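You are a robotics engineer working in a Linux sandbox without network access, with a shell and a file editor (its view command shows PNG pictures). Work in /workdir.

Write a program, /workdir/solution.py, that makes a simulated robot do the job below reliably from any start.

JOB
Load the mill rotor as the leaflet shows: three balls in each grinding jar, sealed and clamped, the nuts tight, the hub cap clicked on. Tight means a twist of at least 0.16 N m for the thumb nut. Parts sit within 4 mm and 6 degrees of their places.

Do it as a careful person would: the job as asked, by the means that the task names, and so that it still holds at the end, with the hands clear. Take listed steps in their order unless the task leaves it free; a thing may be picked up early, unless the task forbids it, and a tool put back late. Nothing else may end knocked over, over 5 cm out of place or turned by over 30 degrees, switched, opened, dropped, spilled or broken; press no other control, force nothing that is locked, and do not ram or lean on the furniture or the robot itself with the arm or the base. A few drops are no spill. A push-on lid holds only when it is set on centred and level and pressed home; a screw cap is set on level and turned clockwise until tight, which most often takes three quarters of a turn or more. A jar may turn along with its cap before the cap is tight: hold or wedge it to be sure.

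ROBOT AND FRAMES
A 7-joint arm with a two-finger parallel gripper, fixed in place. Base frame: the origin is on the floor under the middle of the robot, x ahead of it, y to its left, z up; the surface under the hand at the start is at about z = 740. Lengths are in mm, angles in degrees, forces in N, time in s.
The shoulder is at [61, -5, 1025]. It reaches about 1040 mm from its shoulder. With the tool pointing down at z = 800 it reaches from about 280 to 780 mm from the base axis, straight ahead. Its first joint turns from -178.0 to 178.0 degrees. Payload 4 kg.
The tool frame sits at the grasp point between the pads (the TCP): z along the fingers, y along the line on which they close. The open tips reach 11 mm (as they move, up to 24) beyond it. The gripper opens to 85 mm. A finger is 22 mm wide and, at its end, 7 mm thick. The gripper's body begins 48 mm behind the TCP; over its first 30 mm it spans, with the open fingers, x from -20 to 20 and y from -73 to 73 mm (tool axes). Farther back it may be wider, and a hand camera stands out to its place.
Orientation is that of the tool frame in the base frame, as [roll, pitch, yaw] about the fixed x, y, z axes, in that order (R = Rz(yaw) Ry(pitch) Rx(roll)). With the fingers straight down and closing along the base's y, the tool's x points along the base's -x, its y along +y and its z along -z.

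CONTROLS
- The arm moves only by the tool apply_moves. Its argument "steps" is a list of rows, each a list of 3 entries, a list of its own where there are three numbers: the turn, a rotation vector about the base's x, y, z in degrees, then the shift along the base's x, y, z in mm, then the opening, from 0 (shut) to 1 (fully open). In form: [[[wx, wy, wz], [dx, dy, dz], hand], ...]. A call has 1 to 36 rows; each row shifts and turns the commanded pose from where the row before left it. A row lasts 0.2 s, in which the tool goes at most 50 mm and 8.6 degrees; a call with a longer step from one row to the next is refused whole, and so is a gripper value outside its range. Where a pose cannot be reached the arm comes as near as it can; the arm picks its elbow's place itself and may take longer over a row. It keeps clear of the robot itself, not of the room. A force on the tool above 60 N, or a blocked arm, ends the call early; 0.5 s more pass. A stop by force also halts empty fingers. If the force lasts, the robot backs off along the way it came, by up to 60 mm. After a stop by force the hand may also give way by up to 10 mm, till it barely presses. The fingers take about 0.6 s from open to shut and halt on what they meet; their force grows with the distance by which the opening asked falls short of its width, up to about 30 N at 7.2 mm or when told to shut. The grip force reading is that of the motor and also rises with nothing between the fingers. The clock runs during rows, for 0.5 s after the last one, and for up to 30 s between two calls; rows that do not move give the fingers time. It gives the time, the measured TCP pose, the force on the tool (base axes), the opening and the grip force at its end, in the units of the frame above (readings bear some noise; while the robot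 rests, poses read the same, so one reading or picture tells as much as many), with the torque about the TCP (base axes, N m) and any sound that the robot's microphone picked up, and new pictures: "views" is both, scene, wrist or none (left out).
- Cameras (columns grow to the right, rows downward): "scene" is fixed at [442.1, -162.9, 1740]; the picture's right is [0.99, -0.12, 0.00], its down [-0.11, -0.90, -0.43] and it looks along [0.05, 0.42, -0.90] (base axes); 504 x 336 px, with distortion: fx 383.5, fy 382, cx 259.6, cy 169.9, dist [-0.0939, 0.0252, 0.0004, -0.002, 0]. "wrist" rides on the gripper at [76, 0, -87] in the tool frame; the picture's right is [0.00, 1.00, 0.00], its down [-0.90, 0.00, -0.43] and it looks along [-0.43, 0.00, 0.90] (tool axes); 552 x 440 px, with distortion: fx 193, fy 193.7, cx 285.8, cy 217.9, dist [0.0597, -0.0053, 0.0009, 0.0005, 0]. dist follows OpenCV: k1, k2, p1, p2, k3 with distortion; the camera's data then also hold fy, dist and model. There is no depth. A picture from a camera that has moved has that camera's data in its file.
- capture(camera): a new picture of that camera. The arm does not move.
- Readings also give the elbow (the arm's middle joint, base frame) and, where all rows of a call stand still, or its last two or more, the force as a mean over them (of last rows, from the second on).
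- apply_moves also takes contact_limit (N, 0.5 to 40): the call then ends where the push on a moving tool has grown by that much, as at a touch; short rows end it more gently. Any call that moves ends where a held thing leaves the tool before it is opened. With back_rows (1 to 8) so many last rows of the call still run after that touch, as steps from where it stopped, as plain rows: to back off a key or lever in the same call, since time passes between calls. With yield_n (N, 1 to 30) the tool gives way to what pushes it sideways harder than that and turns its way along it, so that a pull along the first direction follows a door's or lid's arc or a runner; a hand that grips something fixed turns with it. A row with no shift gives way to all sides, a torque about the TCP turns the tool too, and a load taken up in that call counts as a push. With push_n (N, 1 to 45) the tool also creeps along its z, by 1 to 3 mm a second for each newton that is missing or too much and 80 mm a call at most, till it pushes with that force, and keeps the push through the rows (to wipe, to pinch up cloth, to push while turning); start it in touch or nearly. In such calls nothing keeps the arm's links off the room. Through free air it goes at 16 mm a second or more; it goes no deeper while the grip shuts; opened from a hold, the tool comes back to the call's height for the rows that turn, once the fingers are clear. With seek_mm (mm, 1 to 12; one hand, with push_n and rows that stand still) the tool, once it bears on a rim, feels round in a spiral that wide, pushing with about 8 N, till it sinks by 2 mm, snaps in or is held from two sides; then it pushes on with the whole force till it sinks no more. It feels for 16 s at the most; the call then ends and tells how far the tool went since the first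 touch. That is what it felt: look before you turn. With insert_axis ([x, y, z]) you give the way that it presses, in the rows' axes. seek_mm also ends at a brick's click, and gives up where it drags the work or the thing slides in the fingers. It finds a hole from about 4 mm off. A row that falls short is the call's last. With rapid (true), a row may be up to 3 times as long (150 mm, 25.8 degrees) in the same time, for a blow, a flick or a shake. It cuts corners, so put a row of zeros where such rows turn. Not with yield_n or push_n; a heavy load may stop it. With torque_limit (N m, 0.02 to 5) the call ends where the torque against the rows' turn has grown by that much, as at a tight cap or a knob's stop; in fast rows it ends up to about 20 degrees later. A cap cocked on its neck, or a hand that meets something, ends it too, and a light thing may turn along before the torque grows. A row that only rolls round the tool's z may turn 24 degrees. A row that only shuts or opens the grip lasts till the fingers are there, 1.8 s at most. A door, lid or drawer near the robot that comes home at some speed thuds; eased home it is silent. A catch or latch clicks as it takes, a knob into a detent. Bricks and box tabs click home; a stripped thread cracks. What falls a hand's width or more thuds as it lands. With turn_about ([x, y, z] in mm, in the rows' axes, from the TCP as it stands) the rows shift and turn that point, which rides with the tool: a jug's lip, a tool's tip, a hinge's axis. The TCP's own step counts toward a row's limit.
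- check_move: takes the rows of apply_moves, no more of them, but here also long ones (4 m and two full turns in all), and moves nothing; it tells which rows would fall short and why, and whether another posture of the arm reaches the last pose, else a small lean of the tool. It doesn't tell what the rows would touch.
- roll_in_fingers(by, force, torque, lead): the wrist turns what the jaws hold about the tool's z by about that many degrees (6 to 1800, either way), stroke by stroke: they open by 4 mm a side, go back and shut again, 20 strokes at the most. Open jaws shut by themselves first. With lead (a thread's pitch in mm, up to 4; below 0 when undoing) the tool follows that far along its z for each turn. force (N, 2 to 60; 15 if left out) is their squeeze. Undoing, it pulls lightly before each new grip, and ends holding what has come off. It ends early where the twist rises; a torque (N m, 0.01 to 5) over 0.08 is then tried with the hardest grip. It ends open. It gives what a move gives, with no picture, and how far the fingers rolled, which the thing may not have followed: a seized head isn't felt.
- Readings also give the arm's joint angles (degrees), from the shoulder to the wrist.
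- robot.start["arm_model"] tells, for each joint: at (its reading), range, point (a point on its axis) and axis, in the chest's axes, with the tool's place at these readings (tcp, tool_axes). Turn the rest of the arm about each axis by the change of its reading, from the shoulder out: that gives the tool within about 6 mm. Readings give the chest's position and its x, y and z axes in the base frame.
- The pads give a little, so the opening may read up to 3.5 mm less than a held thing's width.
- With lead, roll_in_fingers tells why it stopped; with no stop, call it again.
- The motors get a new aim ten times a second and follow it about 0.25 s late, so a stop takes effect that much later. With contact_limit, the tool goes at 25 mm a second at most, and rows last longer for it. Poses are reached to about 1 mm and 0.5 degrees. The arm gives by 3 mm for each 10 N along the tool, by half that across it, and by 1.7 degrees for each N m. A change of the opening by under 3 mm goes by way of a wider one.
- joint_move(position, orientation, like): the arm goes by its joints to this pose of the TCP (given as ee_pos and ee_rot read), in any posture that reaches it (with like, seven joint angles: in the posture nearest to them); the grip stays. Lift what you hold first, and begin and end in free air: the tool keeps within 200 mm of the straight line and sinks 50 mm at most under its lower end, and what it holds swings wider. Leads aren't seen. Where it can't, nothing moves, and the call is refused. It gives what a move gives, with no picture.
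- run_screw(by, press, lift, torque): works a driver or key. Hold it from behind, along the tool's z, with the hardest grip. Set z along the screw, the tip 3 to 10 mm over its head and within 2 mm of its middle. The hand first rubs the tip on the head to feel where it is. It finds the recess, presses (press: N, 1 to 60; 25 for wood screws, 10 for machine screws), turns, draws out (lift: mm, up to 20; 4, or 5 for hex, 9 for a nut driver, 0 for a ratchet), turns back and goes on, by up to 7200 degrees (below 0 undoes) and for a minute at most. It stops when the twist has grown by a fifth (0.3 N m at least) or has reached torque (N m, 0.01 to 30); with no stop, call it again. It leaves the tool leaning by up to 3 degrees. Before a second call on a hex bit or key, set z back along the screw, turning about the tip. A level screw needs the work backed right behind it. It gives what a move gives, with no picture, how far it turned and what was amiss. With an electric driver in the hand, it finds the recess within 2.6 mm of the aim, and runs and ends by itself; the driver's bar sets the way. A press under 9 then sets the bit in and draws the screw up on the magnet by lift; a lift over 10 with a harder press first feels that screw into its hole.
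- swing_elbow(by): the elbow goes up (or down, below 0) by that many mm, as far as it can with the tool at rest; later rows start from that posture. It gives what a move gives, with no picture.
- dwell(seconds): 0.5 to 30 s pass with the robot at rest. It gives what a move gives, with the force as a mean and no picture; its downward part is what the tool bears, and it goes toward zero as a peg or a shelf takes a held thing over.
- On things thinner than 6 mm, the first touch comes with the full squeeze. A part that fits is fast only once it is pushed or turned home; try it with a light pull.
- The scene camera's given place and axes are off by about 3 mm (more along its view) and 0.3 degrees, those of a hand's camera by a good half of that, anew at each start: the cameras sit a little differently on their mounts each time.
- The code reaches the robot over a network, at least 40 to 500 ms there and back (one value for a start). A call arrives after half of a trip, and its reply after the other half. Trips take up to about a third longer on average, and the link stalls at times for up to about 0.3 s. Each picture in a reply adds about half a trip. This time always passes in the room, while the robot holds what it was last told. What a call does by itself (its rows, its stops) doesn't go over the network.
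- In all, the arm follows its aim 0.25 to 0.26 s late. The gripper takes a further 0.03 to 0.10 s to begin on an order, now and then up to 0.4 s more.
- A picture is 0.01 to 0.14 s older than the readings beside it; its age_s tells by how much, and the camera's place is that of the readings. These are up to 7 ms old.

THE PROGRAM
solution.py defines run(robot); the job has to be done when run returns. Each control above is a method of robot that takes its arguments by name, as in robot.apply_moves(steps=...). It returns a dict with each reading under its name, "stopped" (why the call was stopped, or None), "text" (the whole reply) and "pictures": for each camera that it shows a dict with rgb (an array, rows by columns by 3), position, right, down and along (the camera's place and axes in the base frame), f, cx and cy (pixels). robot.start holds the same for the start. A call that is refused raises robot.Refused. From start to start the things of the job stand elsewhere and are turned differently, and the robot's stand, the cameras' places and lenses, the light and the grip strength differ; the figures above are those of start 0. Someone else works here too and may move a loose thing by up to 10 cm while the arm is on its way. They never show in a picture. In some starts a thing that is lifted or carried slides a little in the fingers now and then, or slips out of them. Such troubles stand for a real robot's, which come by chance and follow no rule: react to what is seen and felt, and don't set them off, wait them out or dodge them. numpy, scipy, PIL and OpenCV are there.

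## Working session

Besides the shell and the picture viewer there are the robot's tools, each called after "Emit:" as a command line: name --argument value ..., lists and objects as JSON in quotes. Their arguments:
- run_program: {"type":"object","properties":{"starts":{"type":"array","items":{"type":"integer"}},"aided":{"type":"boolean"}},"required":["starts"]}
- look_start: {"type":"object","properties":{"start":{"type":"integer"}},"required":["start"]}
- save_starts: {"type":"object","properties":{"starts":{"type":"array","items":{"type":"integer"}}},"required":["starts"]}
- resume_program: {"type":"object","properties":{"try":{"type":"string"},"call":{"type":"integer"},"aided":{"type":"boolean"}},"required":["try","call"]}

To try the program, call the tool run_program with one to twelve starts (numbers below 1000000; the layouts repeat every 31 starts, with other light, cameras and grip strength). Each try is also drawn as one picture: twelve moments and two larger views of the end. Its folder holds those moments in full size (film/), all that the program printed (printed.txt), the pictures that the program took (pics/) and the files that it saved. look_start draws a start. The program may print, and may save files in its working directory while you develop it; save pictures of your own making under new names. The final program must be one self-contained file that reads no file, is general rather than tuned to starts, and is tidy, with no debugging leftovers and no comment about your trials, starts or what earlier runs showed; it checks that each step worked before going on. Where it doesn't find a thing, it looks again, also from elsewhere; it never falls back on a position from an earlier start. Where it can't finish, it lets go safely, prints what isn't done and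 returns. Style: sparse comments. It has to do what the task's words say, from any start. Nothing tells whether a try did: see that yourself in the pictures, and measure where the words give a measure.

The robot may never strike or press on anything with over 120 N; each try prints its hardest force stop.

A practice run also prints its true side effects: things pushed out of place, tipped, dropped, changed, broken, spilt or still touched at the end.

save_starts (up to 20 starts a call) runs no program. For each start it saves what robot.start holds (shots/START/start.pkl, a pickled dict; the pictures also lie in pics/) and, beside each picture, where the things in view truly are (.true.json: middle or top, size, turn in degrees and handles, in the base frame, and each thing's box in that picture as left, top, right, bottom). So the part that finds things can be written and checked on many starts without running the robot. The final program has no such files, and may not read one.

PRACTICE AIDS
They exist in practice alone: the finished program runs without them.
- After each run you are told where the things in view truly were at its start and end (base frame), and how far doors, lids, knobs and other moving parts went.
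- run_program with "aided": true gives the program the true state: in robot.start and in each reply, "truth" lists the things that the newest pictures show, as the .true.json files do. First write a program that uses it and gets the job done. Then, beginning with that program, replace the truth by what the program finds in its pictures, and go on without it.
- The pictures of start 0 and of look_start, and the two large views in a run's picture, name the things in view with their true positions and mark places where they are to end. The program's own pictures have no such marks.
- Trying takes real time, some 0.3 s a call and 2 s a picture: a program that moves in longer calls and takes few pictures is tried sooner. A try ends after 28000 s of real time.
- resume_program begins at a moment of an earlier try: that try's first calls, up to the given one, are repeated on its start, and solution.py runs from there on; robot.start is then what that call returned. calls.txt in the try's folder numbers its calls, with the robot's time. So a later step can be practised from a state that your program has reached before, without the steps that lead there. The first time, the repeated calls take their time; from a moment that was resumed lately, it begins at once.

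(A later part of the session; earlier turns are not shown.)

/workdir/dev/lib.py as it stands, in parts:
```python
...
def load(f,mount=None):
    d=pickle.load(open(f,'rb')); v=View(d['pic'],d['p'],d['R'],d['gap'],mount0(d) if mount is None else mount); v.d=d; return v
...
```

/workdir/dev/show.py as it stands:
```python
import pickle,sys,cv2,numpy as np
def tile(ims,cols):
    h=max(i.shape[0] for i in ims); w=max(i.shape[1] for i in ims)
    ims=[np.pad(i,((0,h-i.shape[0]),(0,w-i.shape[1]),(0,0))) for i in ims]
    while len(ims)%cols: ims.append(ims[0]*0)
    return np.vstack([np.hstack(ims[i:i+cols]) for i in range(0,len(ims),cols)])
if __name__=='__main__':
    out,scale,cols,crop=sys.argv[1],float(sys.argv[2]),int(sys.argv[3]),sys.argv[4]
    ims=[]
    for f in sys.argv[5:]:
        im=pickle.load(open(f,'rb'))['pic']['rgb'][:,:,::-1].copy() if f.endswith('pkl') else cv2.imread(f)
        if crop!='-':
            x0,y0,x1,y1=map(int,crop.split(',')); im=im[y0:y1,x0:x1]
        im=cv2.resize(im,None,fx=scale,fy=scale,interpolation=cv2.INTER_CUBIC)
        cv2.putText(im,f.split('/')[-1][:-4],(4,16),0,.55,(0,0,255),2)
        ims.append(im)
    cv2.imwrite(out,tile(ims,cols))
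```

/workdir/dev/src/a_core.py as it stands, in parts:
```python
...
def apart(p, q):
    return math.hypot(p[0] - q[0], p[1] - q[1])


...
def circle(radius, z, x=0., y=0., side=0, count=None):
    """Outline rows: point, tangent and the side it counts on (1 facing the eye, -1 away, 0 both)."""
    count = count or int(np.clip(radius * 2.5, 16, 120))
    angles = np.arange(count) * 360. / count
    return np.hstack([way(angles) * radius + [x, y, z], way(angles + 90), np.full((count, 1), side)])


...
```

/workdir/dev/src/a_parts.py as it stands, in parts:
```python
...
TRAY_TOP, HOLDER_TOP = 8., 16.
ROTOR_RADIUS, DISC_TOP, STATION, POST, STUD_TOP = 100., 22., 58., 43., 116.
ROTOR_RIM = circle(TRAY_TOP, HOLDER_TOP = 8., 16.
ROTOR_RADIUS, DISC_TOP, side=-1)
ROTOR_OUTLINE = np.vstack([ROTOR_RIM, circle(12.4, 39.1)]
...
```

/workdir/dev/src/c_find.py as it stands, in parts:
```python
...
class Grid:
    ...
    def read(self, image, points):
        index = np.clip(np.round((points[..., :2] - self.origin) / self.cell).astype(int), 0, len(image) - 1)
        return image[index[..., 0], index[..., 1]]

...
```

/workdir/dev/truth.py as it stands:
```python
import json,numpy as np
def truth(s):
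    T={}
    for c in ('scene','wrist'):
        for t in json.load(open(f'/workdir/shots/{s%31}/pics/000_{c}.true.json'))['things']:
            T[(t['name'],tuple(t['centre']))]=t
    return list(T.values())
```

```bash
cd /workdir/dev; cat src/b_view.py src/c_find.py
```

```text
# ---------------------------------------------------------------- pictures

def sample(image, uv):
    flat = uv.reshape(-1, 2).astype(np.float32)
    padded = np.vstack([flat, np.zeros((-len(flat) % 1024, 2), np.float32)]).reshape(-1, 1024, 2)
    out = cv2.remap(image, padded, None, cv2.INTER_LINEAR, borderMode=cv2.BORDER_CONSTANT)
    return out.reshape(-1, *image.shape[2:])[:len(flat)].reshape(*uv.shape[:-1], *image.shape[2:])


def ramp(x, zero, one):
    return np.clip((x - zero) / (one - zero), 0, 1).astype(np.float32)


TINTS = {
    'table': lambda warm, rosy, light: ramp(warm, .2, .12) * ramp(warm, -.35, -.25),
    'grey': lambda warm, rosy, light: (ramp(warm, .08, .18) * ramp(warm, .65, .5) * ramp(rosy - warm / 2, -.13, -.07)
                                       * ramp(light, -.5, -.3) * ramp(light, .62, .48)),
    'pale': lambda warm, rosy, light: ramp(warm, .1, .18) * ramp(warm, .55, .42) * ramp(light, -.15, .1),
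    'white': lambda warm, rosy, light: ramp(warm, .1, .18) * ramp(warm, .7, .55) * ramp(light, .25, .45),
    'dark': lambda warm, rosy, light: ramp(warm, .1, .2) * ramp(warm, .6, .5) * ramp(light, -.1, -.35),
    'yellow': lambda warm, rosy, light: ramp(warm - rosy, .45, .65),
    'red': lambda warm, rosy, light: ramp(rosy, .35, .55) * ramp(warm - rosy, .6, .45),
    'blue': lambda warm, rosy, light: ramp(warm, -.2, -.35),
}


class View:
    """A picture and its camera. The hand's camera is placed by the arm's readings and its mount."""

    def __init__(self, picture, tcp=None, axes=None, gap=None, mount=None):
        self.picture, self.tcp, self.tool = picture, tcp, axes
        self.rgb = cv2.GaussianBlur(picture['rgb'].astype(np.float32), (0, 0), .6)
        self.free = np.zeros(self.rgb.shape[:2], np.float32)
        self.free[3:-3, 3:-3] = 1
        if mount is None:
            self.eye = np.array(picture['position'], float)
            self.axes = np.array([picture['right'], picture['down'], picture['along']], float).T
        else:
            self.set_mount(mount)
            self.mask_hand(gap)

    def balance(self, table=None):
        """Expresses the colours against the table's, of which the logarithm is given."""
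        log = np.log(self.rgb + 6) - (np.zeros(3) if table is None else table).astype(np.float32)
        warm, rosy, light = log[..., 0] - log[..., 2], log[..., 0] - log[..., 1], log[..., 1]
        on_table = (abs(warm) < .1) & (self.free > 0)
        if on_table.sum() > 2000:
            light = light - np.median(light[on_table])
        if table is not None:
            warm = np.where(light > .4, np.maximum(warm, .3 * ramp(light, .4, .55)), warm)
        self.colours = np.dstack([warm, rosy, light, self.free])
        return self

    def tint(self, name, points):
        """How much the points show a tint, and how good the view of them is."""
        *colour, free = np.moveaxis(sample(self.colours, self.project(points)), -1, 0)
        back = self.eye - points
        square = (back ** 2).sum(-1)
        steep = back[..., 2] ** 2 / square
        return TINTS[name](*colour), (free > .99) * (steep > .25) * steep ** 2 * 1e5 / square

    def set_mount(self, mount):
        self.eye, self.axes = self.tcp + self.tool @ mount[:3], self.tool @ rot(mount[3:])

    def mask_hand(self, gap):
        for x0, x1, y0, y1, z0, z1 in hand_boxes(gap):
            if z1 > -60:
                corners = np.array([(x, y, z) for x in (x0, x1) for y in (y0, y1)
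                                    for z in (max(z0, -85), z1)], float)
                uv = self.project(self.tcp + corners @ self.tool.T, fold=True)
                cv2.fillConvexPoly(self.free, cv2.convexHull(np.round(uv).astype(np.int32)), 0.)
        self.free = cv2.erode(self.free, np.ones((5, 5), np.uint8))

    def project(self, points, fold=False):
        q = (points - self.eye) @ self.axes
        depth = np.maximum(q[..., 2], 1e-3)
        x, y = q[..., 0] / depth, q[..., 1] / depth
        r = np.minimum(x * x + y * y, 5.)
        pic = self.picture
        k1, k2, p1, p2, k3 = pic.get('dist', (0,) * 5)
        g = 1 + r * (k1 + r * (k2 + r * k3))
        u = pic['f'] * (x * g + 2 * p1 * x * y + p2 * (r + 2 * x * x)) + pic['cx']
        v = pic.get('fy', pic['f']) * (y * g + p1 * (r + 2 * y * y) + 2 * p2 * x * y) + pic['cy']
        uv = np.stack([u, v], -1)
        return uv if fold else np.where((r < 5)[..., None], uv, -99.)

    def sees(self, points):
        return sample(self.free, self.project(points)) > .99

    def normals(self, outline):
        uv = self.project(outline[..., :3])
        t = self.project(outline[..., :3] + .1 * outline[..., 3:6]) - uv
        t /= np.linalg.norm(t, axis=-1, keepdims=True) + 1e-9
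        back = self.eye - outline[..., :3]
        facing = back[..., 0] * outline[..., 4] - back[..., 1] * outline[..., 3]
        seen = (sample(self.free, uv) > .99) & (facing * outline[..., 6] >= 0)
        return uv, np.stack([t[..., 1], -t[..., 0]], -1), seen

    def edges(self, outline, window):
        """The strongest edge within so many pixels across each point of an outline."""
        uv, normal, seen = self.normals(outline)
        steps = np.arange(-window - .75, window + .76, .25)
        profile = sample(self.rgb, uv[:, None] + steps[None, :, None] * normal[:, None])
        slope = np.linalg.norm(profile[:, 4:] - profile[:, :-4], axis=2)
        best = slope.argmax(1)
        k, rows = np.clip(best, 1, slope.shape[1] - 2), np.arange(len(uv))
        a, b, c = slope[rows, k - 1], slope[rows, k], slope[rows, k + 1]
        shift = steps[k + 2] + .25 * np.clip((a - c) / (2 * (a - 2 * b + c) - 1e-9), -1, 1)
        return uv + shift[:, None] * normal, normal, seen & (k == best) & (b > 7), seen


def fit_edges(views, outline_of, guess, spread, windows=(3, 2, 1.5, 1, 1)):
    """Fits outline_of(x, view) to the edges; gives x and the share of the outline that lies on one."""
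    x = guess = np.array(guess, float)
    prior = np.array(spread, float) ** -2.

    def misses(x, found):
        return np.concatenate([((v.project(outline_of(x, v)[:, :3]) - uv) * normal).sum(1)[good]
                               for v, (uv, normal, good, _) in zip(views, found)])

    for window in windows:
        found = [v.edges(outline_of(x, v), window) for v in views]
        miss = misses(x, found)
        jacobian = np.stack([(misses(x + d, found) - miss) / .01 for d in .01 * np.eye(len(x))], 1)
        step = 0 * x
        for scale in np.geomspace(window, .25, 8):
            weighted = jacobian.T * 2 / (1 + ((miss + jacobian @ step) / scale) ** 2)
            step = -np.linalg.solve(weighted @ jacobian + np.diag(prior), weighted @ miss + prior * (x - guess))
        x = x + step
    seen = sum(f[3].sum() for f in found)
    return x, (abs(misses(x, found)) < .6).sum() / max(seen, 12)


# ---------------------------------------------------------------- finding things

class Grid:
    """A square of level cells."""

    def __init__(self, centre, half, cell):
        self.origin, self.cell = np.array(centre[:2]) - half, cell
        steps = np.arange(0, 2 * half + 1e-6, cell)
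        self.xy = np.stack(np.meshgrid(*(o + steps for o in self.origin), indexing='ij'), -1)

    def points(self, height):
        return np.dstack([self.xy, np.full(self.xy.shape[:2], TABLE + height)])

    def read(self, image, points):
        index = np.clip(np.round((points[..., :2] - self.origin) / self.cell).astype(int), 0, len(image) - 1)
        return image[index[..., 0], index[..., 1]]

    def disc(self, radius):
        return cv2.getStructuringElement(cv2.MORPH_ELLIPSE, (2 * round(radius / self.cell) + 1,) * 2)

    def mosaic(self, views, tint, height):
        """A tint on a level plane, as the views' weighted mean, and the weight."""
        shares, weights = np.array([v.tint(tint, self.points(height)) for v in views]).swapaxes(0, 1)
        return (shares * weights).sum(0) / (weights.sum(0) + 1e-6), weights.sum(0)

    def open_table(self, views, height):
        """Cells through which some view shows the bare table."""
        found = [v.tint('table', self.points(height)) for v in views]
        return np.any([(share > .6) & (weight > 0) for share, weight in found], 0)

    def band_mean(self, image, shape, inner, outer):
        reach = round((outer + (BAR_HALF if shape.kind is BAR else 0)) / self.cell) + 1
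        distance = shape.distance(Grid((0, 0), reach * self.cell, self.cell).xy)
        kernel = np.clip(np.minimum(distance - inner + self.cell * (inner == 0), outer - distance)
                         / self.cell + .5, 0, 1)
        return cv2.filter2D(image.astype(np.float32), -1, kernel / kernel.sum())

    def peaks(self, score, least, spacing, most):
        tops = np.argwhere((score >= cv2.dilate(score, self.disc(spacing))) & (score > least))
        return sorted(map(tuple, tops), key=lambda i: -score[i])[:most]


def fit_upright(part, views, spread=(3, 3, .01)):
    """Fits a part that stands upright to the edges in the views; gives the share that fits."""
    def outline_of(x, view):
        return placed(part.kind.outline, x[:3], rot(UP * x[3]))

    x, share = fit_edges(views, outline_of, [*part.foot, part.yaw], [*spread, 5 if part.kind is BAR else .01],
                         (2, 1.5, 1.2, 1, 1))
    part.foot, part.yaw = x[:3], x[3]
    return share


def ball_likeness(view, centres):
    """A ball is a grey disc with a glint in it and something else around it."""
    rays = view.eye - centres
    rays /= np.linalg.norm(rays, axis=1, keepdims=True)
    side = np.cross(rays, view.axes[:, 0])
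    side /= np.linalg.norm(side, axis=1, keepdims=True)
    frames = np.stack([side, np.cross(rays, side), rays], 1)

    def rings(*radii):
        return centres[:, None] + np.vstack([circle(r, 0)[:, :3] for r in radii]) @ frames

    core, body = (sample(view.colours, view.project(rings(*r)))[..., 2] for r in ((1.5, 3, 4.5), (5.5, 6.5)))
    glint = ramp(core.max(1) - np.median(body, 1), .08, .35)
    return glint * view.tint('grey', rings(5, 6.5))[0].mean(1) * (1 - view.tint('grey', rings(10, 12))[0].mean(1))


def fit_ball(part, views):
    centres = Grid(part.foot, 4, .5).points(part.foot[2] - TABLE + BALL.radius).reshape(-1, 3)
    likeness = np.mean([ball_likeness(v, centres) for v in views], 0)
    part.foot = centres[likeness >= .92 * likeness.max()].mean(0) - BALL.radius * UP
    return likeness.max()


def find_parts(views, grid, kind, rest, allowed=True):
    """Parts of a kind that stand upright at a height, the likeliest first."""
    mosaics = {key: grid.mosaic(views, key[0], rest + key[1]) for key in {look[:2] for look in kind.looks}}
    yaws = np.arange(0, 180, 6.) if kind is BAR else [0.]
    scores = np.ones((len(yaws), *grid.xy.shape[:2]), np.float32)
    for score, yaw in zip(scores, yaws):
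        shape = Part(kind, (0, 0, 0), yaw)
        for tint, height, inner, outer, wanted in kind.looks:
            share, weight = mosaics[tint, height]
            seen = grid.band_mean(weight > 0, shape, inner, outer)
            mean = grid.band_mean(share, shape, inner, outer) / np.maximum(seen, .4)
            score *= (mean if wanted else 1 - mean) * (seen > .3)
    best, found = scores.max(0) * allowed, []
    for i in grid.peaks(best, .15, kind.radius, 4 * kind.count + 6):
        part = Part(kind, at_height(grid.xy[i], rest), yaws[scores[:, i[0], i[1]].argmax()])
        weights = [v.tint('table', (part.foot + UP * kind.height)[None])[1][0] for v in views]
        good = [views[k] for k in np.argsort(weights)[-4:] if weights[k] > .1 * max(weights)]
        if good:
            share = fit_ball(part, good) if kind is BALL else fit_upright(part, good)
            part.score = share * math.sqrt(best[i])
            part.dbg = (round(share, 2), round(float(best[i]), 2), len(good))  #DBG
            found.append(part)
    return distinct(found)


def distinct(parts):
    kept = []
    for part in sorted(parts, key=lambda p: -p.score):
        if all(p.distance(part.foot) > .7 * (p.kind.radius + part.kind.radius) for p in kept):
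            kept.append(part)
    return kept


def spot_rotor(views):
    """The middle of the largest yellow disc, roughly, or None."""
    grid = Grid(SHOULDER + [450, 0, 0], 700, 5)
    yellow = np.max([share * (weight > 0) for share, weight in
                     (v.tint('yellow', grid.points(DISC_TOP)) for v in views)], 0)
    shape = Part(NUT, (0, 0, 0))
    score = grid.band_mean(yellow, shape, 0, ROTOR_RADIUS) - grid.band_mean(yellow, shape, 110, 130)
    tops = grid.peaks(score, .2, ROTOR_RADIUS, 1)
    return at_height(grid.xy[tops[0]], 0) if tops else None


def table_colour(views, centre):
    """The logarithm of the table's colour: the bluer half of what surrounds the rotor."""
    points = np.vstack([circle(r, 0)[:, :3] for r in range(125, 230, 5)]) + centre
    log = np.log(np.vstack([sample(v.rgb, v.project(points))[v.sees(points)] for v in views]) + 6)
    blue = log[:, 2] - log[:, 0]
    return np.median(log[blue > np.median(blue)], 0)


def rotor_yaw(views, centre):
    """The direction in which the two sockets break the disc's yellow."""
    band = np.vstack([circle(29.5, 36, x) for x in (-STATION, STATION)])[:, :3]
    yaws = np.arange(0, 180, 1.)
    points = np.array([band @ rot(UP * yaw).T + centre for yaw in yaws])
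    shares, weights = np.array([v.tint('yellow', points) for v in views]).swapaxes(0, 1)
    yellow = (shares * weights).sum((0, 2)) / (weights.sum((0, 2)) + 1e-6)
    return yaws[ndimage.gaussian_filter1d(yellow, 2, mode='wrap').argmin()]


def find_leaflet(views, centre):
    """The direction from the rotor square to the leaflet's foot, and that foot's distance."""
    grid = Grid(centre, 360, 2)
    table, white = grid.mosaic(views, 'table', 0)[0], grid.mosaic(views, 'white', 0)[0]
    best = (-1, 0, 0)
    depths = np.arange(104, 260, 2.)
    for angle in azimuth(centre) + np.arange(-110, 110, 1.):
        line = centre + depths[:, None, None] * way(angle) + np.linspace(-180, 180, 60)[:, None] * way(angle + 90)
        step = 3 * way(angle)
        score = (grid.read(table, line - step) * grid.read(white, line + step) * grid.read(white, line + 12 * step))
        best = max(best, (score.mean(1).max(), angle, depths[score.mean(1).argmax()]))
    return best[1:] if best[0] > .15 else None


def hull(mask):
    filled = np.zeros(mask.shape, np.uint8)
    cv2.fillConvexPoly(filled, cv2.convexHull(cv2.findNonZero(mask.astype(np.uint8))), 1)
    return filled > 0


def opened(mask, disc):
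    return cv2.morphologyEx(mask.astype(np.uint8), cv2.MORPH_OPEN, disc) > 0


class Bench:
    """What a set of views shows: the loose parts, and the heights of all that stands around them."""

    def __init__(self, views, centre, leaflet, wanted):
        grid = self.grid = Grid(centre, 520, 2)
        direction, foot = leaflet
        depth, across = ((grid.xy - centre[:2]) @ way(direction + a)[:2] for a in (0, -90))
        from_rotor = np.linalg.norm(grid.xy - centre[:2], axis=-1)
        bare = grid.open_table(views, 0)
        labels = ndimage.label(opened(bare, grid.disc(6)))[0]
        table = self.table = hull(labels == np.bincount(labels[labels > 0]).argmax())

        # The leaflets lean back from one line; a column is open where the table goes on behind it.
        columns = np.round(across / grid.cell).astype(int)
        columns -= columns.min()
        strip = (depth > foot + 8) & (depth < foot + 36)
        shut = np.bincount(columns[strip], ~bare[strip], columns.max() + 1) >= np.bincount(
            columns[strip], None, columns.max() + 1) * .6
        behind = ndimage.binary_opening(shut, iterations=15, border_value=1)[columns] & (depth > foot - 2)
        self.heights = np.where(behind, np.minimum((depth - foot + 4) * math.sqrt(3), 275), 0).astype(np.float32)

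        covered = table & ~bare & ~behind & (from_rotor > ROTOR_RADIUS + 4)
        white = grid.mosaic(views, 'white', TRAY_TOP)[0] + grid.mosaic(views, 'red', HOLDER_TOP)[0]
        labels = ndimage.label(opened(ndimage.binary_fill_holes(covered), grid.disc(8)))[0]
        self.trays = np.zeros_like(table)
        for label in np.flatnonzero(np.bincount(labels.ravel()) * grid.cell ** 2 > 5500)[1:]:
            if white[labels == label].mean() > .45:
                box = cv2.boxPoints(cv2.minAreaRect(cv2.findNonZero((labels == label).astype(np.uint8))))
                self.trays |= cv2.fillConvexPoly(0 * table.astype(np.uint8), np.round(box).astype(np.int32), 1) > 0

        near = (cv2.dilate(table.astype(np.uint8), grid.disc(6)) > 0) & ~behind & (from_rotor > ROTOR_RADIUS)
        on_tray, off_tray = (cv2.dilate(m.astype(np.uint8), grid.disc(2)) > 0 for m in (self.trays, ~self.trays))
        self.parts = []
        for kind in KINDS:
            rests = [(0, near & off_tray), (HOLDER_TOP if kind is RING else TRAY_TOP, on_tray)]
            found = distinct([p for rest, where in rests for p in find_parts(views, grid, kind, rest, where)])
            self.dbg = {**getattr(self, 'dbg', {}), kind.name: found}  #DBG
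            self.parts += [p for p in found if p.score > .2 and p in distinct(self.parts + [p])][:wanted[kind.name]]

        for part in self.parts:
            covered &= part.distance(grid.xy) > part.kind.radius + 5
        covered = opened(covered & ~on_tray, grid.disc(4))
        for height in range(8, 57, 8):
            self.heights[covered] = np.maximum(self.heights[covered], height)
            covered &= ~grid.open_table(views, height)
        self.heights[self.trays] = np.maximum(self.heights[self.trays], TRAY_TOP)
```

```bash
cd /workdir/dev; cat lib.py t3.py t1.py; cat base0.py
```

```text
import glob,pickle,sys,os,numpy as np
np.set_printoptions(precision=2,suppress=True,linewidth=200)
sys.path.insert(0,'/workdir/dev')
from show import tile
from truth import truth
for _f in sorted(glob.glob('/workdir/dev/src/*.py')): exec(compile(open(_f).read(),_f,'exec'))
def mount0(d):
    c=d['pic']; R=d['R']; A=np.array([c['right'],c['down'],c['along']]).T
    return np.r_[(np.array(c['position'])-d['p'])@R, Rotation.from_matrix(R.T@A).as_rotvec(degrees=True)]
def load(f,mount=None):
    d=pickle.load(open(f,'rb')); v=View(d['pic'],d['p'],d['R'],d['gap'],mount0(d) if mount is None else mount); v.d=d; return v
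def overlay(v,P,k=3,pad=10,mask=False):
    uv,_,ok=v.normals(P)
    x0,y0,x1,y1=np.clip(np.r_[uv[ok].min(0)-pad,uv[ok].max(0)+pad].astype(int),0,[552,440,552,440])
    im=v.picture['rgb'][:,:,::-1].copy()
    if mask: im[v.free<.5,1]|=64
    im=cv2.resize(im[y0:y1,x0:x1],None,fx=k,fy=k,interpolation=cv2.INTER_CUBIC)
    for u in uv[ok]: cv2.circle(im,tuple(np.round(((u-[x0,y0]+.5)*k-.5)*16).astype(int)),10,(255,0,255),-1,cv2.LINE_AA,4)
    return im
from lib import *
import time
M=pickle.load(open('M.pkl','rb'))
N={'grinding jar':JAR,'thumb nut':NUT,'seal ring':RING,'grinding jar lid':LID,'hub cap':CAP,'clamp bar':BAR,'grinding ball':BALL}
def views(s):
    V=[load(f,M[s][3:]) for f in sorted(glob.glob(f'/workdir/runs/009_start{s}/w*.pkl'))]
    c=at_height(M[s],0); ref=table_colour(V[:3],c)
    return [v.balance(ref) for v in V],c
def report(B,s,c,ang,kinds=KINDS):
    for k in kinds:
        F=B.dbg[k.name]; T=[t for t in truth(s) if N.get(t['name']) is k]
        def tag(p):
            e=[apart(p.foot,t['centre']) for t in T]; i=np.argmin(e) if e else 0
            return f"{p.score:.2f}{'*%.0f,%.0f'%(e[i],p.foot[2]-T[i]['foot_top_z'][0]) if e and e[i]<12 else (round((p.foot-c)@way(ang-90)),round((p.foot-c)@way(ang)))}".replace(' ','')
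        print('  ',k.name,len(T),*[tag(p) for p in F[:k.count+2]],end=';')
    print()
def draw(B):
    im=cv2.applyColorMap(np.clip(B.heights*4,0,255).astype(np.uint8),cv2.COLORMAP_JET); im[~B.table&(B.heights==0)]=0
    for p in B.parts: im[p.distance(B.grid.xy)<p.kind.radius]=255
    return im[::-1,::-1]
if __name__=='__main__':
  ims=[]
  for s in (1,5,11,12,22,24):
    V,c=views(s); t=time.time()
    lf=find_leaflet(V[:3],c); B=Bench(V,c,lf,{k.name:k.count for k in KINDS}); print(s,time.time()-t); report(B,s,c,lf[0]); ims.append(draw(B))
  cv2.imwrite('/workdir/v/a.png',tile(ims,3))
from lib import *
def model(d):
    R,zr,ri,ro,zs,rh,zh=d
    return np.vstack([circle(R,zr,count=120,side=-1)]+[circle(r,zs,x,count=60) for r in (ri,ro) for x in (-58,58)]+[circle(rh,zh,count=24)])
D0=[100,22,26.75,32.2,36,12.4,39]
M={}
for s,fs in [(0,sorted(glob.glob('/workdir/runs/005_start0/[rjlcn]*[0-9].pkl')))]+[(s,[f'/workdir/runs/009_start{s}/w{i}.pkl' for i in range(8)]) for s in (1,5,11,12,22,24)]:
    V=[load(f) for f in fs]; m0=mount0(V[0].d); r=[t for t in truth(s) if t['name']=='mill rotor'][0]
    def o1(x,v):
        v.set_mount(x[3:9]); return placed(circle(100,22,side=-1),np.r_[x[:2],TABLE],np.eye(3))
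    def o(x,v):
        v.set_mount(x[3:9]); return placed(model(x[9:]),np.r_[x[:2],TABLE],rot(UP*x[2]))
    x0=np.r_[r['centre'][:2],r['yaw'],m0]
    x,q=fit_edges(V,o1,x0,[5,5,3]+[4]*3+[.2]*3,(8,5,3,2))
    x,q=fit_edges(V,o,np.r_[x[:6],m0[3:],D0],[5,5,3]+[4]*3+[.3]*3+[1,3,1,1,.01,1,3],(1.5,1.5,1.3,1,1))
    print(s,x[:3]-x0[:3],x[3:6],x[6:9]-m0[3:],x[9:],round(q,2))
    M[s]=x[:9]
pickle.dump(M,open('M.pkl','wb'))
K={'jar':([(20,55),(17.7,55),(26,44)],[(502,368)]),'nut':([(14.2,16),(4.15,16)],[(570.8,54.2)]),'ring':([(27,21),(21.5,21)],[(376,236)]),'lid':([(25.2,14),(13.4,22)],[(429,299)]),'cap':([(11.3,17)],[(536,-2)])}
ims=[]
for k,(C,ps) in K.items():
    V=[load(f,M[0][3:]) for f in sorted(glob.glob(f'/workdir/runs/005_start0/{k}*.pkl'))]
    def o(x,v): return placed(np.vstack([circle(r,z,count=40) for r,z in x[2:].reshape(-1,2)]),np.r_[x[:2],TABLE])
    x,q=fit_edges(V,o,np.r_[ps[0],np.ravel(C)],[3]*(2+2*len(C)),(1.5,1.5,1,1,1,1))
    print(k,x,q); ims+=[overlay(v,o(x,v),k=3 if k in('jar','ring','lid') else 5,pad=22 if k in('jar','ring','lid') else 14) for v in V]
cv2.imwrite('/workdir/v/a.png',tile(ims,5))
import math, pickle, time
import numpy as np
from scipy.spatial.transform import Rotation as Rot

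def rpy(r): return Rot.from_euler('xyz', r, degrees=True).as_matrix()
def rv(v): return Rot.from_rotvec(v, degrees=True).as_matrix()
def down(yaw): return rv([0,0,yaw]) @ np.diag([-1.,1,-1])

class Arm:
    def __init__(s, robot):
        s.r = robot; s.hand = min(1.0,robot.start['finger_gap']/85); s.take(robot.start); s.n=0; s.cp=s.p.copy(); s.cR=s.R.copy()
    def take(s, d):
        s.d = d; s.p = np.array(d['ee_pos']); s.R = rpy(d['ee_rot']); return d
    def sync(s): s.cp=s.p.copy(); s.cR=s.R.copy()
    def move(s, p=None, R=None, hand=None, step=40., rot=8., tail=1, show=False, tag='', **kw):
        p = s.cp if p is None else np.array(p, float); R = s.cR if R is None else R
        if hand is not None: s.hand = hand
        dp = p - s.cp; w = Rot.from_matrix(R @ s.cR.T).as_rotvec(degrees=True)
        n = max(1, math.ceil(max(np.linalg.norm(dp)/step, np.linalg.norm(w)/rot)))
        rows = [[list(w/n), list(dp/n), s.hand]]*n + [[[0,0,0],[0,0,0],s.hand]]*tail
        s.cp=p; s.cR=R
        while rows:
            d = s.take(s.r.apply_moves(steps=rows[:36], **kw)); rows = rows[36:]
            if d['stopped']: s.sync(); break
        if show: log(d['text'])
        log(tag, p.round(1), 'err', (s.p-p).round(1), Rot.from_matrix(s.R@R.T).as_rotvec(degrees=True).round(2), (d['stopped'] or '')[:60], d['time_s'], 'F',d['ft_force'], d['ft_torque'], 'g',d['finger_gap'],d['gripper_force'], {k:v for k,v in d.items() if 'sound' in k or 'hear' in k})
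        return d
    def snap(s, name, cam='wrist'):
        d = s.r.capture(camera=cam)
        pickle.dump({'pic': d['pictures'][cam], 'p': s.p, 'R': s.R, 'gap': s.d['finger_gap'], 'truth': d.get('truth')}, open(name+'.pkl','wb'))
        return d
def log(*a):
    with open('log.txt','a') as f: print(*a,file=f)
def tip(g): return 11+math.sqrt(57.15**2-(g/2-5.3)**2)-43.39
Z=np.array([0,0,1.])
RC=np.array([602.2,253.0,740]); RY=-44.54; EX=rv([0,0,RY])[:,0]; EY=rv([0,0,RY])[:,1]
def exact(a,p,R=None):
    p=np.array(p,float); a.move(p,R,tail=0)
    for i in range(2):
        e=p-a.p
        if np.linalg.norm(e[:2])<.35: break
        a.move(a.cp+e*.8,tail=0,tag='corr')
def pick(a,name,xy,ztip,w,yaw,g=None):
    z=740+ztip+tip(w)
    a.move([*a.cp[:2],max(a.cp[2],920)],tail=0)
    a.move([*xy,920],down(yaw),hand=min(1,(w+14)/85),tail=0); exact(a,[*xy,z+30]); exact(a,[*xy,z])
    a.move(hand=0 if g is None else g,tail=2,tag='grip '+name)
    a.move(a.cp+Z*30); a.snap(name+'_held')
    a.move([*xy,930],tail=0)
```

```bash
cd /workdir/dev; python3 - <<'E'
s=open('src/a_parts.py').read()
s=s.replace("circle(TRAY_TOP, HOLDER_TOP = 8., 16.\nROTOR_RADIUS, DISC_TOP, side=-1)","circle(ROTOR_RADIUS, DISC_TOP, side=-1)")
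open('src/a_parts.py','w').write(s)
E
python3 t3.py; cat truth.py show.py; ls /workdir /workdir/runs; cat /workdir/runs/009_start1/solution.py 2>/dev/null | tail -40
```

```text
1 10.793742179870605
   jar 2 0.53*0,0 0.49*0,-0 0.22(336,-194) 0.21(337,-52);   clamp bar 2 0.55*1,0 0.55*0,0 0.17(-268,-279) 0.13(403,-64);   lid 2 0.78*0,-0 0.61*1,-0 0.15(-282,-177) 0.15(356,-203);   seal ring 2 0.57*1,-0 0.51*0,-0 0.11(-237,-197) 0.10(-234,-157);   thumb nut 0 0.87(159,-102) 0.70(155,-174) 0.68(152,-48) 0.60(214,-223) 0.17(273,-128) 0.14(274,32);   hub cap 1 0.59*1,0;   ball 6 0.87*0,0 0.82*1,0 0.80*1,0 0.76*1,0 0.74*0,0 0.70*1,0 0.45(378,-215) 0.43(380,-47);
5 10.498868465423584
   jar 2 0.55*0,-0 0.52*1,-0 0.21(367,-54) 0.18(366,-191);   clamp bar 2 0.74*0,0 0.70*1,0 0.21(298,-276) 0.19(584,-14);   lid 2 0.80*0,-0 0.50*1,-0 0.18(376,-209) 0.14(-170,-164);   seal ring 2 0.60*1,-0 0.56*0,0 0.14(-216,-138) 0.10(-215,-181);   thumb nut 0 0.90(288,103) 0.87(228,-167) 0.86(231,-109) 0.82(157,-225) 0.18(380,-211) 0.16(293,-132);   hub cap 1 0.60*0,0;   ball 6 0.85*1,0 0.82*0,0 0.80*1,0 0.70*1,0 0.70*0,0 0.69*1,0 0.38(-237,-129) 0.35(396,-225);
11 9.994324207305908
   jar 2 0.71*1,0 0.45*0,-0 0.24(361,-197) 0.17(288,-126);   clamp bar 2 0.81*0,0 0.76*1,0 0.19(-144,-282) 0.11(-317,-284);   lid 2 0.75*1,-0 0.66*0,-0 0.19(-262,-178) 0.14(293,-48);   seal ring 2 0.53*1,-0 0.51*1,-0 0.14(-221,-148) 0.11(-216,-187);   thumb nut 0 0.95(169,-66) 0.86(232,-181) 0.80(155,-156) 0.75(102,-262) 0.22(301,-130) 0.17(386,-212);   hub cap 1 0.69*1,-0;   ball 6 0.83*1,0 0.79*1,0 0.71*1,0 0.69*1,0 0.69*1,0 0.59*0,0 0.48(406,-220) 0.42(326,144);
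12 9.712821245193481
   jar 2 0.52*1,-0 0.48*0,0 0.28(296,-117) 0.27(369,-187);   clamp bar 2 0.91*1,-0 0.62*1,0 0.23(-144,-270) 0.18(-280,-269);   lid 2 0.80*0,0 0.78*1,0 0.17(-250,-154) 0.15(307,38);   seal ring 2 0.57*0,0 0.55*0,0 0.11(-199,-146) 0.09(-210,-184);   thumb nut 1 0.91(146,-145) 0.86*1,0 0.81(190,-69) 0.44(247,-177) 0.12(312,-118) 0.10(397,-198);   hub cap 1 0.63*1,0;   ball 5 0.86*1,0 0.82*1,0 0.77*1,0 0.69(181,36) 0.60*1,0 0.46*1,0 0.45(419,-201) 0.38(390,-181);
22 10.41112995147705
   jar 2 0.66*1,0 0.59*1,0 0.21(342,-196) 0.19(271,-122);   clamp bar 2 0.81*1,-0 0.74*0,-0 0.23(-353,-201) 0.18(-186,-271);   lid 2 0.80*0,0 0.73*0,0 0.16(368,-200) 0.14(-254,-181);   seal ring 2 0.51*0,-0 0.43*1,-0 0.12(-207,-203) 0.11(-205,-162);   thumb nut 1 0.92*1,-0 0.86(168,-223) 0.69(183,106) 0.20(369,-207) 0.18(286,-121) 0.10(185,-157);   hub cap 1 0.80*2,0 0.27(224,105);   ball 5 0.88*1,0 0.87(138,-124) 0.82*0,0 0.78*1,0 0.55*1,0 0.51*1,0 0.44(388,-214) 0.38(308,148);
24 10.15398359298706
   jar 2 0.42*1,-0 0.37*1,-0 0.26(365,-207) 0.21(293,-136);   clamp bar 2 0.57*1,0 0.48*1,0 0.16(-100,-289) 0.12(213,-32);   lid 2 0.84*0,-0 0.72*1,-0 0.21(-264,-199) 0.15(388,-229);   seal ring 2 0.44*1,-0 0.33*2,-0 0.10(-219,-221) 0.10(-216,-180);   thumb nut 0 0.78(138,-18) 0.65(193,-137) 0.64(177,76) 0.31(251,136) 0.16(389,-227) 0.15(308,13);   hub cap 1 0.56*1,0;   ball 6 0.71*1,0 0.67*1,0 0.63*1,4 0.53*1,0 0.48*0,0 0.48*1,0 0.47(409,-235) 0.41(407,-52);
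import json,numpy as np
def truth(s):
    T={}
    for c in ('scene','wrist'):
        for t in json.load(open(f'/workdir/shots/{s%31}/pics/000_{c}.true.json'))['things']:
            T[(t['name'],tuple(t['centre']))]=t
    return list(T.values())
import pickle,sys,cv2,numpy as np
def tile(ims,cols):
    h=max(i.shape[0] for i in ims); w=max(i.shape[1] for i in ims)
    ims=[np.pad(i,((0,h-i.shape[0]),(0,w-i.shape[1]),(0,0))) for i in ims]
    while len(ims)%cols: ims.append(ims[0]*0)
    return np.vstack([np.hstack(ims[i:i+cols]) for i in range(0,len(ims),cols)])
if __name__=='__main__':
    out,scale,cols,crop=sys.argv[1],float(sys.argv[2]),int(sys.argv[3]),sys.argv[4]
    ims=[]
    for f in sys.argv[5:]:
        im=pickle.load(open(f,'rb'))['pic']['rgb'][:,:,::-1].copy() if f.endswith('pkl') else cv2.imread(f)
        if crop!='-':
            x0,y0,x1,y1=map(int,crop.split(',')); im=im[y0:y1,x0:x1]
        im=cv2.resize(im,None,fx=scale,fy=scale,interpolation=cv2.INTER_CUBIC)
        cv2.putText(im,f.split('/')[-1][:-4],(4,16),0,.55,(0,0,255),2)
        ims.append(im)
    cv2.imwrite(out,tile(ims,cols))
/workdir:
dev
pics
runs
shots
solution.py
start0
v

/workdir/runs:
003_start12
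004_start0
005_start0
006_start0
007_start0
008_start0
009_start1
009_start11
009_start12
009_start22
009_start24
009_start5
010_start0
011_start0
012_start0
013_start0
Z=np.array([0,0,1.])
RC=np.array([602.2,253.0,740]); RY=-44.54; EX=rv([0,0,RY])[:,0]; EY=rv([0,0,RY])[:,1]
def exact(a,p,R=None):
    p=np.array(p,float); a.move(p,R,tail=0)
    for i in range(2):
        e=p-a.p
        if np.linalg.norm(e[:2])<.35: break
        a.move(a.cp+e*.8,tail=0,tag='corr')
def pick(a,name,xy,ztip,w,yaw,g=None):
    z=740+ztip+tip(w)
    a.move([*a.cp[:2],max(a.cp[2],920)],tail=0)
    a.move([*xy,920],down(yaw),hand=min(1,(w+14)/85),tail=0); exact(a,[*xy,z+30]); exact(a,[*xy,z])
    a.move(hand=0 if g is None else g,tail=2,tag='grip '+name)
    a.move(a.cp+Z*30); a.snap(name+'_held')
    a.move([*xy,930],tail=0)
def pose(h,t=0):
    return rv([0,0,h])@rv([0,-t,0])@np.diag([1.,-1,-1])
def run(robot):
    a = Arm(robot); t0=time.time()
    T=robot.start['truth']; r=[t for t in T if t['name']=='mill rotor'][0]; c=np.array([*r['centre'][:2],740.])
    az=lambda p: math.degrees(math.atan2(p[1],p[0]-60))
    h=0+180; want=az(a.p)+robot.start['joint angles'][6]; h+=360*round((want-h)/360)
    state=dict(h=h,t=0)
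    def go(p,h,t=0):
        p=np.array(p,float); dp=p-a.cp; n=max(1,math.ceil(max(np.linalg.norm(dp)/45,math.hypot(h-state['h'],t-state['t'])/8.4)))
        rows=[]
        for i in range(1,n+1):
            R=pose(state['h']+(h-state['h'])*i/n,state['t']+(t-state['t'])*i/n)
            rows.append([list(Rot.from_matrix(R@a.cR.T).as_rotvec(degrees=True)),list(dp/n),1.0]); a.cR=R
        state.update(h=h,t=t); a.cp=p
        d=a.take(robot.apply_moves(steps=rows))
        log(p.round(),round(h),t,(a.p-p).round(1),d['time_s'],n,d['joint angles'],d['stopped'])
    A=az(c); u=rv([0,0,A])[:,0]; v=rv([0,0,A])[:,1]; D=np.linalg.norm(c[:2]-[60,0])
    base=c-u*max(0,D-660)
    k=0
    for du,dv,z,dh,t in ((-40,0,220,0,10),(-30,0,170,80,0),(-30,0,170,-80,0),(-60,-190,220,0,10),(-230,-190,220,0,0),(-230,0,220,0,0),(-230,190,220,0,0),(-90,220,220,0,10)):
        p=base+du*u+dv*v+Z*z
        go(p,az(p)+dh,t); a.snap(f'w{k}'); k+=1
        if k in (5,7): a.snap(f's{k}','scene')
    log(time.time()-t0)
```

View /workdir/v/a.png

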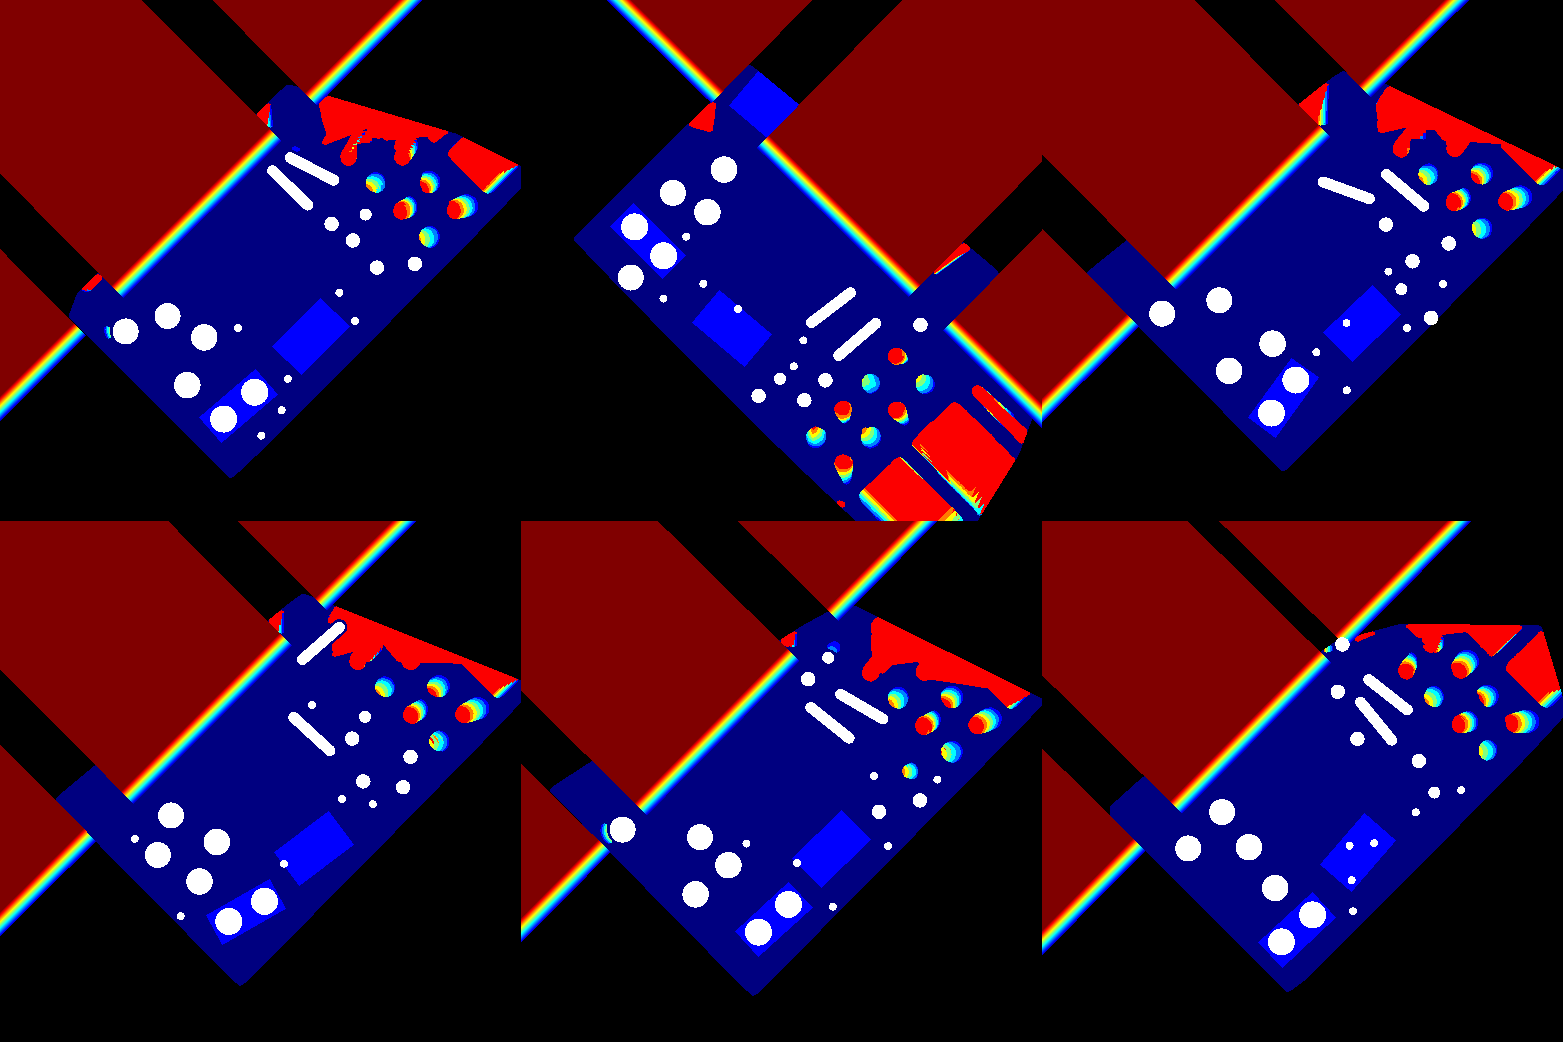

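```bash
cd /workdir/dev; python3 - <<'E'
from lib import *
for s in range(0,31,1):
    d=pickle.load(open(f'/workdir/shots/{s}/start.pkl','rb')); r=[t for t in truth(s) if t['name']=='mill rotor'][0]
    print(s,d['chest position'],d['ee_pos'],round(d['ee_rot'][2]),d['joint angles'][6],r['centre'][:2],r['foot_top_z'],r['yaw'], round(apart(r['centre'],SHOULDER))) if s%3==0 or s in(1,22) else None
print(d.keys()); print({r['foot_top_z'][0] for s in range(31) for r in truth(s) if r['name']=='mill rotor'})
E
grep -i "force on\|snap" /workdir/runs/006_start0/log.txt | cut -c1-260 | head -14; sed -n '/^def place/,/^def /p' /workdir/runs/006_start0/solution.py | head -30
```

```text
0 [-0.0, 0.0, 1024.9] [382.5, 203.8, 1091.4] 180 141.6 [604.0, 254.0] [740.0, 856.0] -45.0 600
1 [-0.1, -0.0, 1024.9] [139.7, 416.4, 1084.2] 180 99.9 [695.0, 294.0] [740.0, 856.0] -43.0 700
3 [-0.1, -0.1, 1024.6] [370.8, 272.2, 1096.5] 180 136.5 [522.0, 312.0] [740.0, 856.0] -45.0 557
6 [-0.2, -0.0, 1024.8] [437.6, -140.7, 1048.8] 180 -151.6 [616.0, 217.0] [740.0, 856.0] -42.0 597
9 [0.0, -0.0, 1024.9] [523.4, 63.8, 1036.5] -180 144.2 [663.0, 242.0] [740.0, 856.0] -45.0 650
12 [-0.0, 0.1, 1024.8] [471.9, -269.6, 1061.4] 180 -135.7 [699.0, 206.0] [740.0, 856.0] -45.0 671
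15 [0.1, 0.0, 1024.9] [403.9, -150.2, 1095.9] -180 -150.4 [632.0, 215.0] [740.0, 856.0] -46.0 611
18 [0.2, -0.1, 1024.9] [538.4, -74.0, 997.7] 180 -154.0 [628.0, 277.0] [740.0, 856.0] -45.0 632
21 [0.1, 0.1, 1024.7] [331.6, 318.4, 1066.4] -180 130.4 [651.0, 219.0] [740.0, 856.0] -47.0 630
22 [-0.0, -0.1, 1024.8] [457.6, 172.8, 1011.3] -180 140.5 [719.0, 120.0] [740.0, 856.0] -51.0 670
24 [0.0, -0.0, 1024.7] [175.5, 425.1, 1053.9] 180 105.6 [645.0, 289.0] [740.0, 856.0] -45.0 652
27 [0.0, -0.1, 1024.8] [445.9, -95.5, 1047.7] -180 -158.2 [547.0, 177.0] [740.0, 856.0] -98.0 518
30 [-0.0, 0.1, 1024.7] [454.7, -68.8, 1091.0] -180 -164.9 [622.0, 230.0] [740.0, 856.0] 47.0 607
dict_keys(['stopped', 'text', 'time_s', 'ee_pos', 'ee_rot', 'ft_force', 'ft_torque', 'finger_gap', 'gripper_force', 'joint angles', 'elbow', 'chest position', 'chest axes', 'pictures', 'arm_model'])
{740.0}
stopped in row 5: the force on the tool changed by as much as was asked; the commanded pose now lies on the row's line, as far along as the tool got
touch 85 751.0 [560. 130. 747.] err [ 6.1  4.8 17.2] [ 1.42 -2.4   0.38] stopped in row 5: the force on the tool changed by as much as was asked; the commanded pose now lies on the row's line, as far along as the tool got 8.3 [15.0, 46.7, 1.1, 93.2, -2.6, 37.5
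touch 52 760.9 [560.  130.  756.9] err [0.8 1.1 9.9] [-0.14 -0.14  0.09] stopped in row 6: the force on the tool changed by as much as was asked; the commanded pose now lies on the row's line, as far along as the tool got 13.2 [14.7, 45.8, 1.0, 94.5, -2.3, 36.
touch 28 764.1 [560.  130.  760.1] err [-0.5 -0.4  7.7] [-0.    0.14 -0.1 ] stopped in row 5: the force on the tool changed by as much as was asked; the commanded pose now lies on the row's line, as far along as the tool got 17.8 [14.5, 45.6, 0.9, 94.7, -2.2, 
touch 0 764.5 [560.  130.  760.5] err [ 0.3 -0.7  7. ] [-0.07 -0.07  0.1 ] stopped in row 5: the force on the tool changed by as much as was asked; the commanded pose now lies on the row's line, as far along as the tool got 22.4 [14.4, 45.7, 0.8, 94.6, -2.0, 3
stopped in row 17: the force on the tool changed by as much as was asked; the commanded pose now lies on the row's line, as far along as the tool got
cap down [602.8 252.8 801.7] err [-0.2  0.6  6.8] [-0.07  0.35 -0.36] stopped in row 17: the force on the tool changed by as much as was asked; the commanded pose now lies on the row's line, as far along as the tool got 51.2 [25.3, 52.3, 1.0, 69.2, -1.0, 58.9,
heard: snap
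cap press [602.6 253.4 801.3] err [ 0.  -0.5  5.9] [ 0.  -0.  -0.1] None 58.8 [25.3, 52.4, 1.0, 69.3, -1.0, 58.7, 20.9] F [-3.0, -2.0, 9.9] [-0.03, 0.07, 0.02] g 23.7 30.1 {'heard': 'snap'}
stopped in row 10: the force on the tool changed by as much as was asked; the commanded pose now lies on the row's line, as far along as the tool got
jar down 808.9 [560.2 294.8 805. ] err [ 0.3 -0.9  9.6] [-0.   -0.    0.14] stopped in row 10: the force on the tool changed by as much as was asked; the commanded pose now lies on the row's line, as far along as the tool got 89.9 [30.4, 49.3, 0.2, 74.5, -0.2,
```

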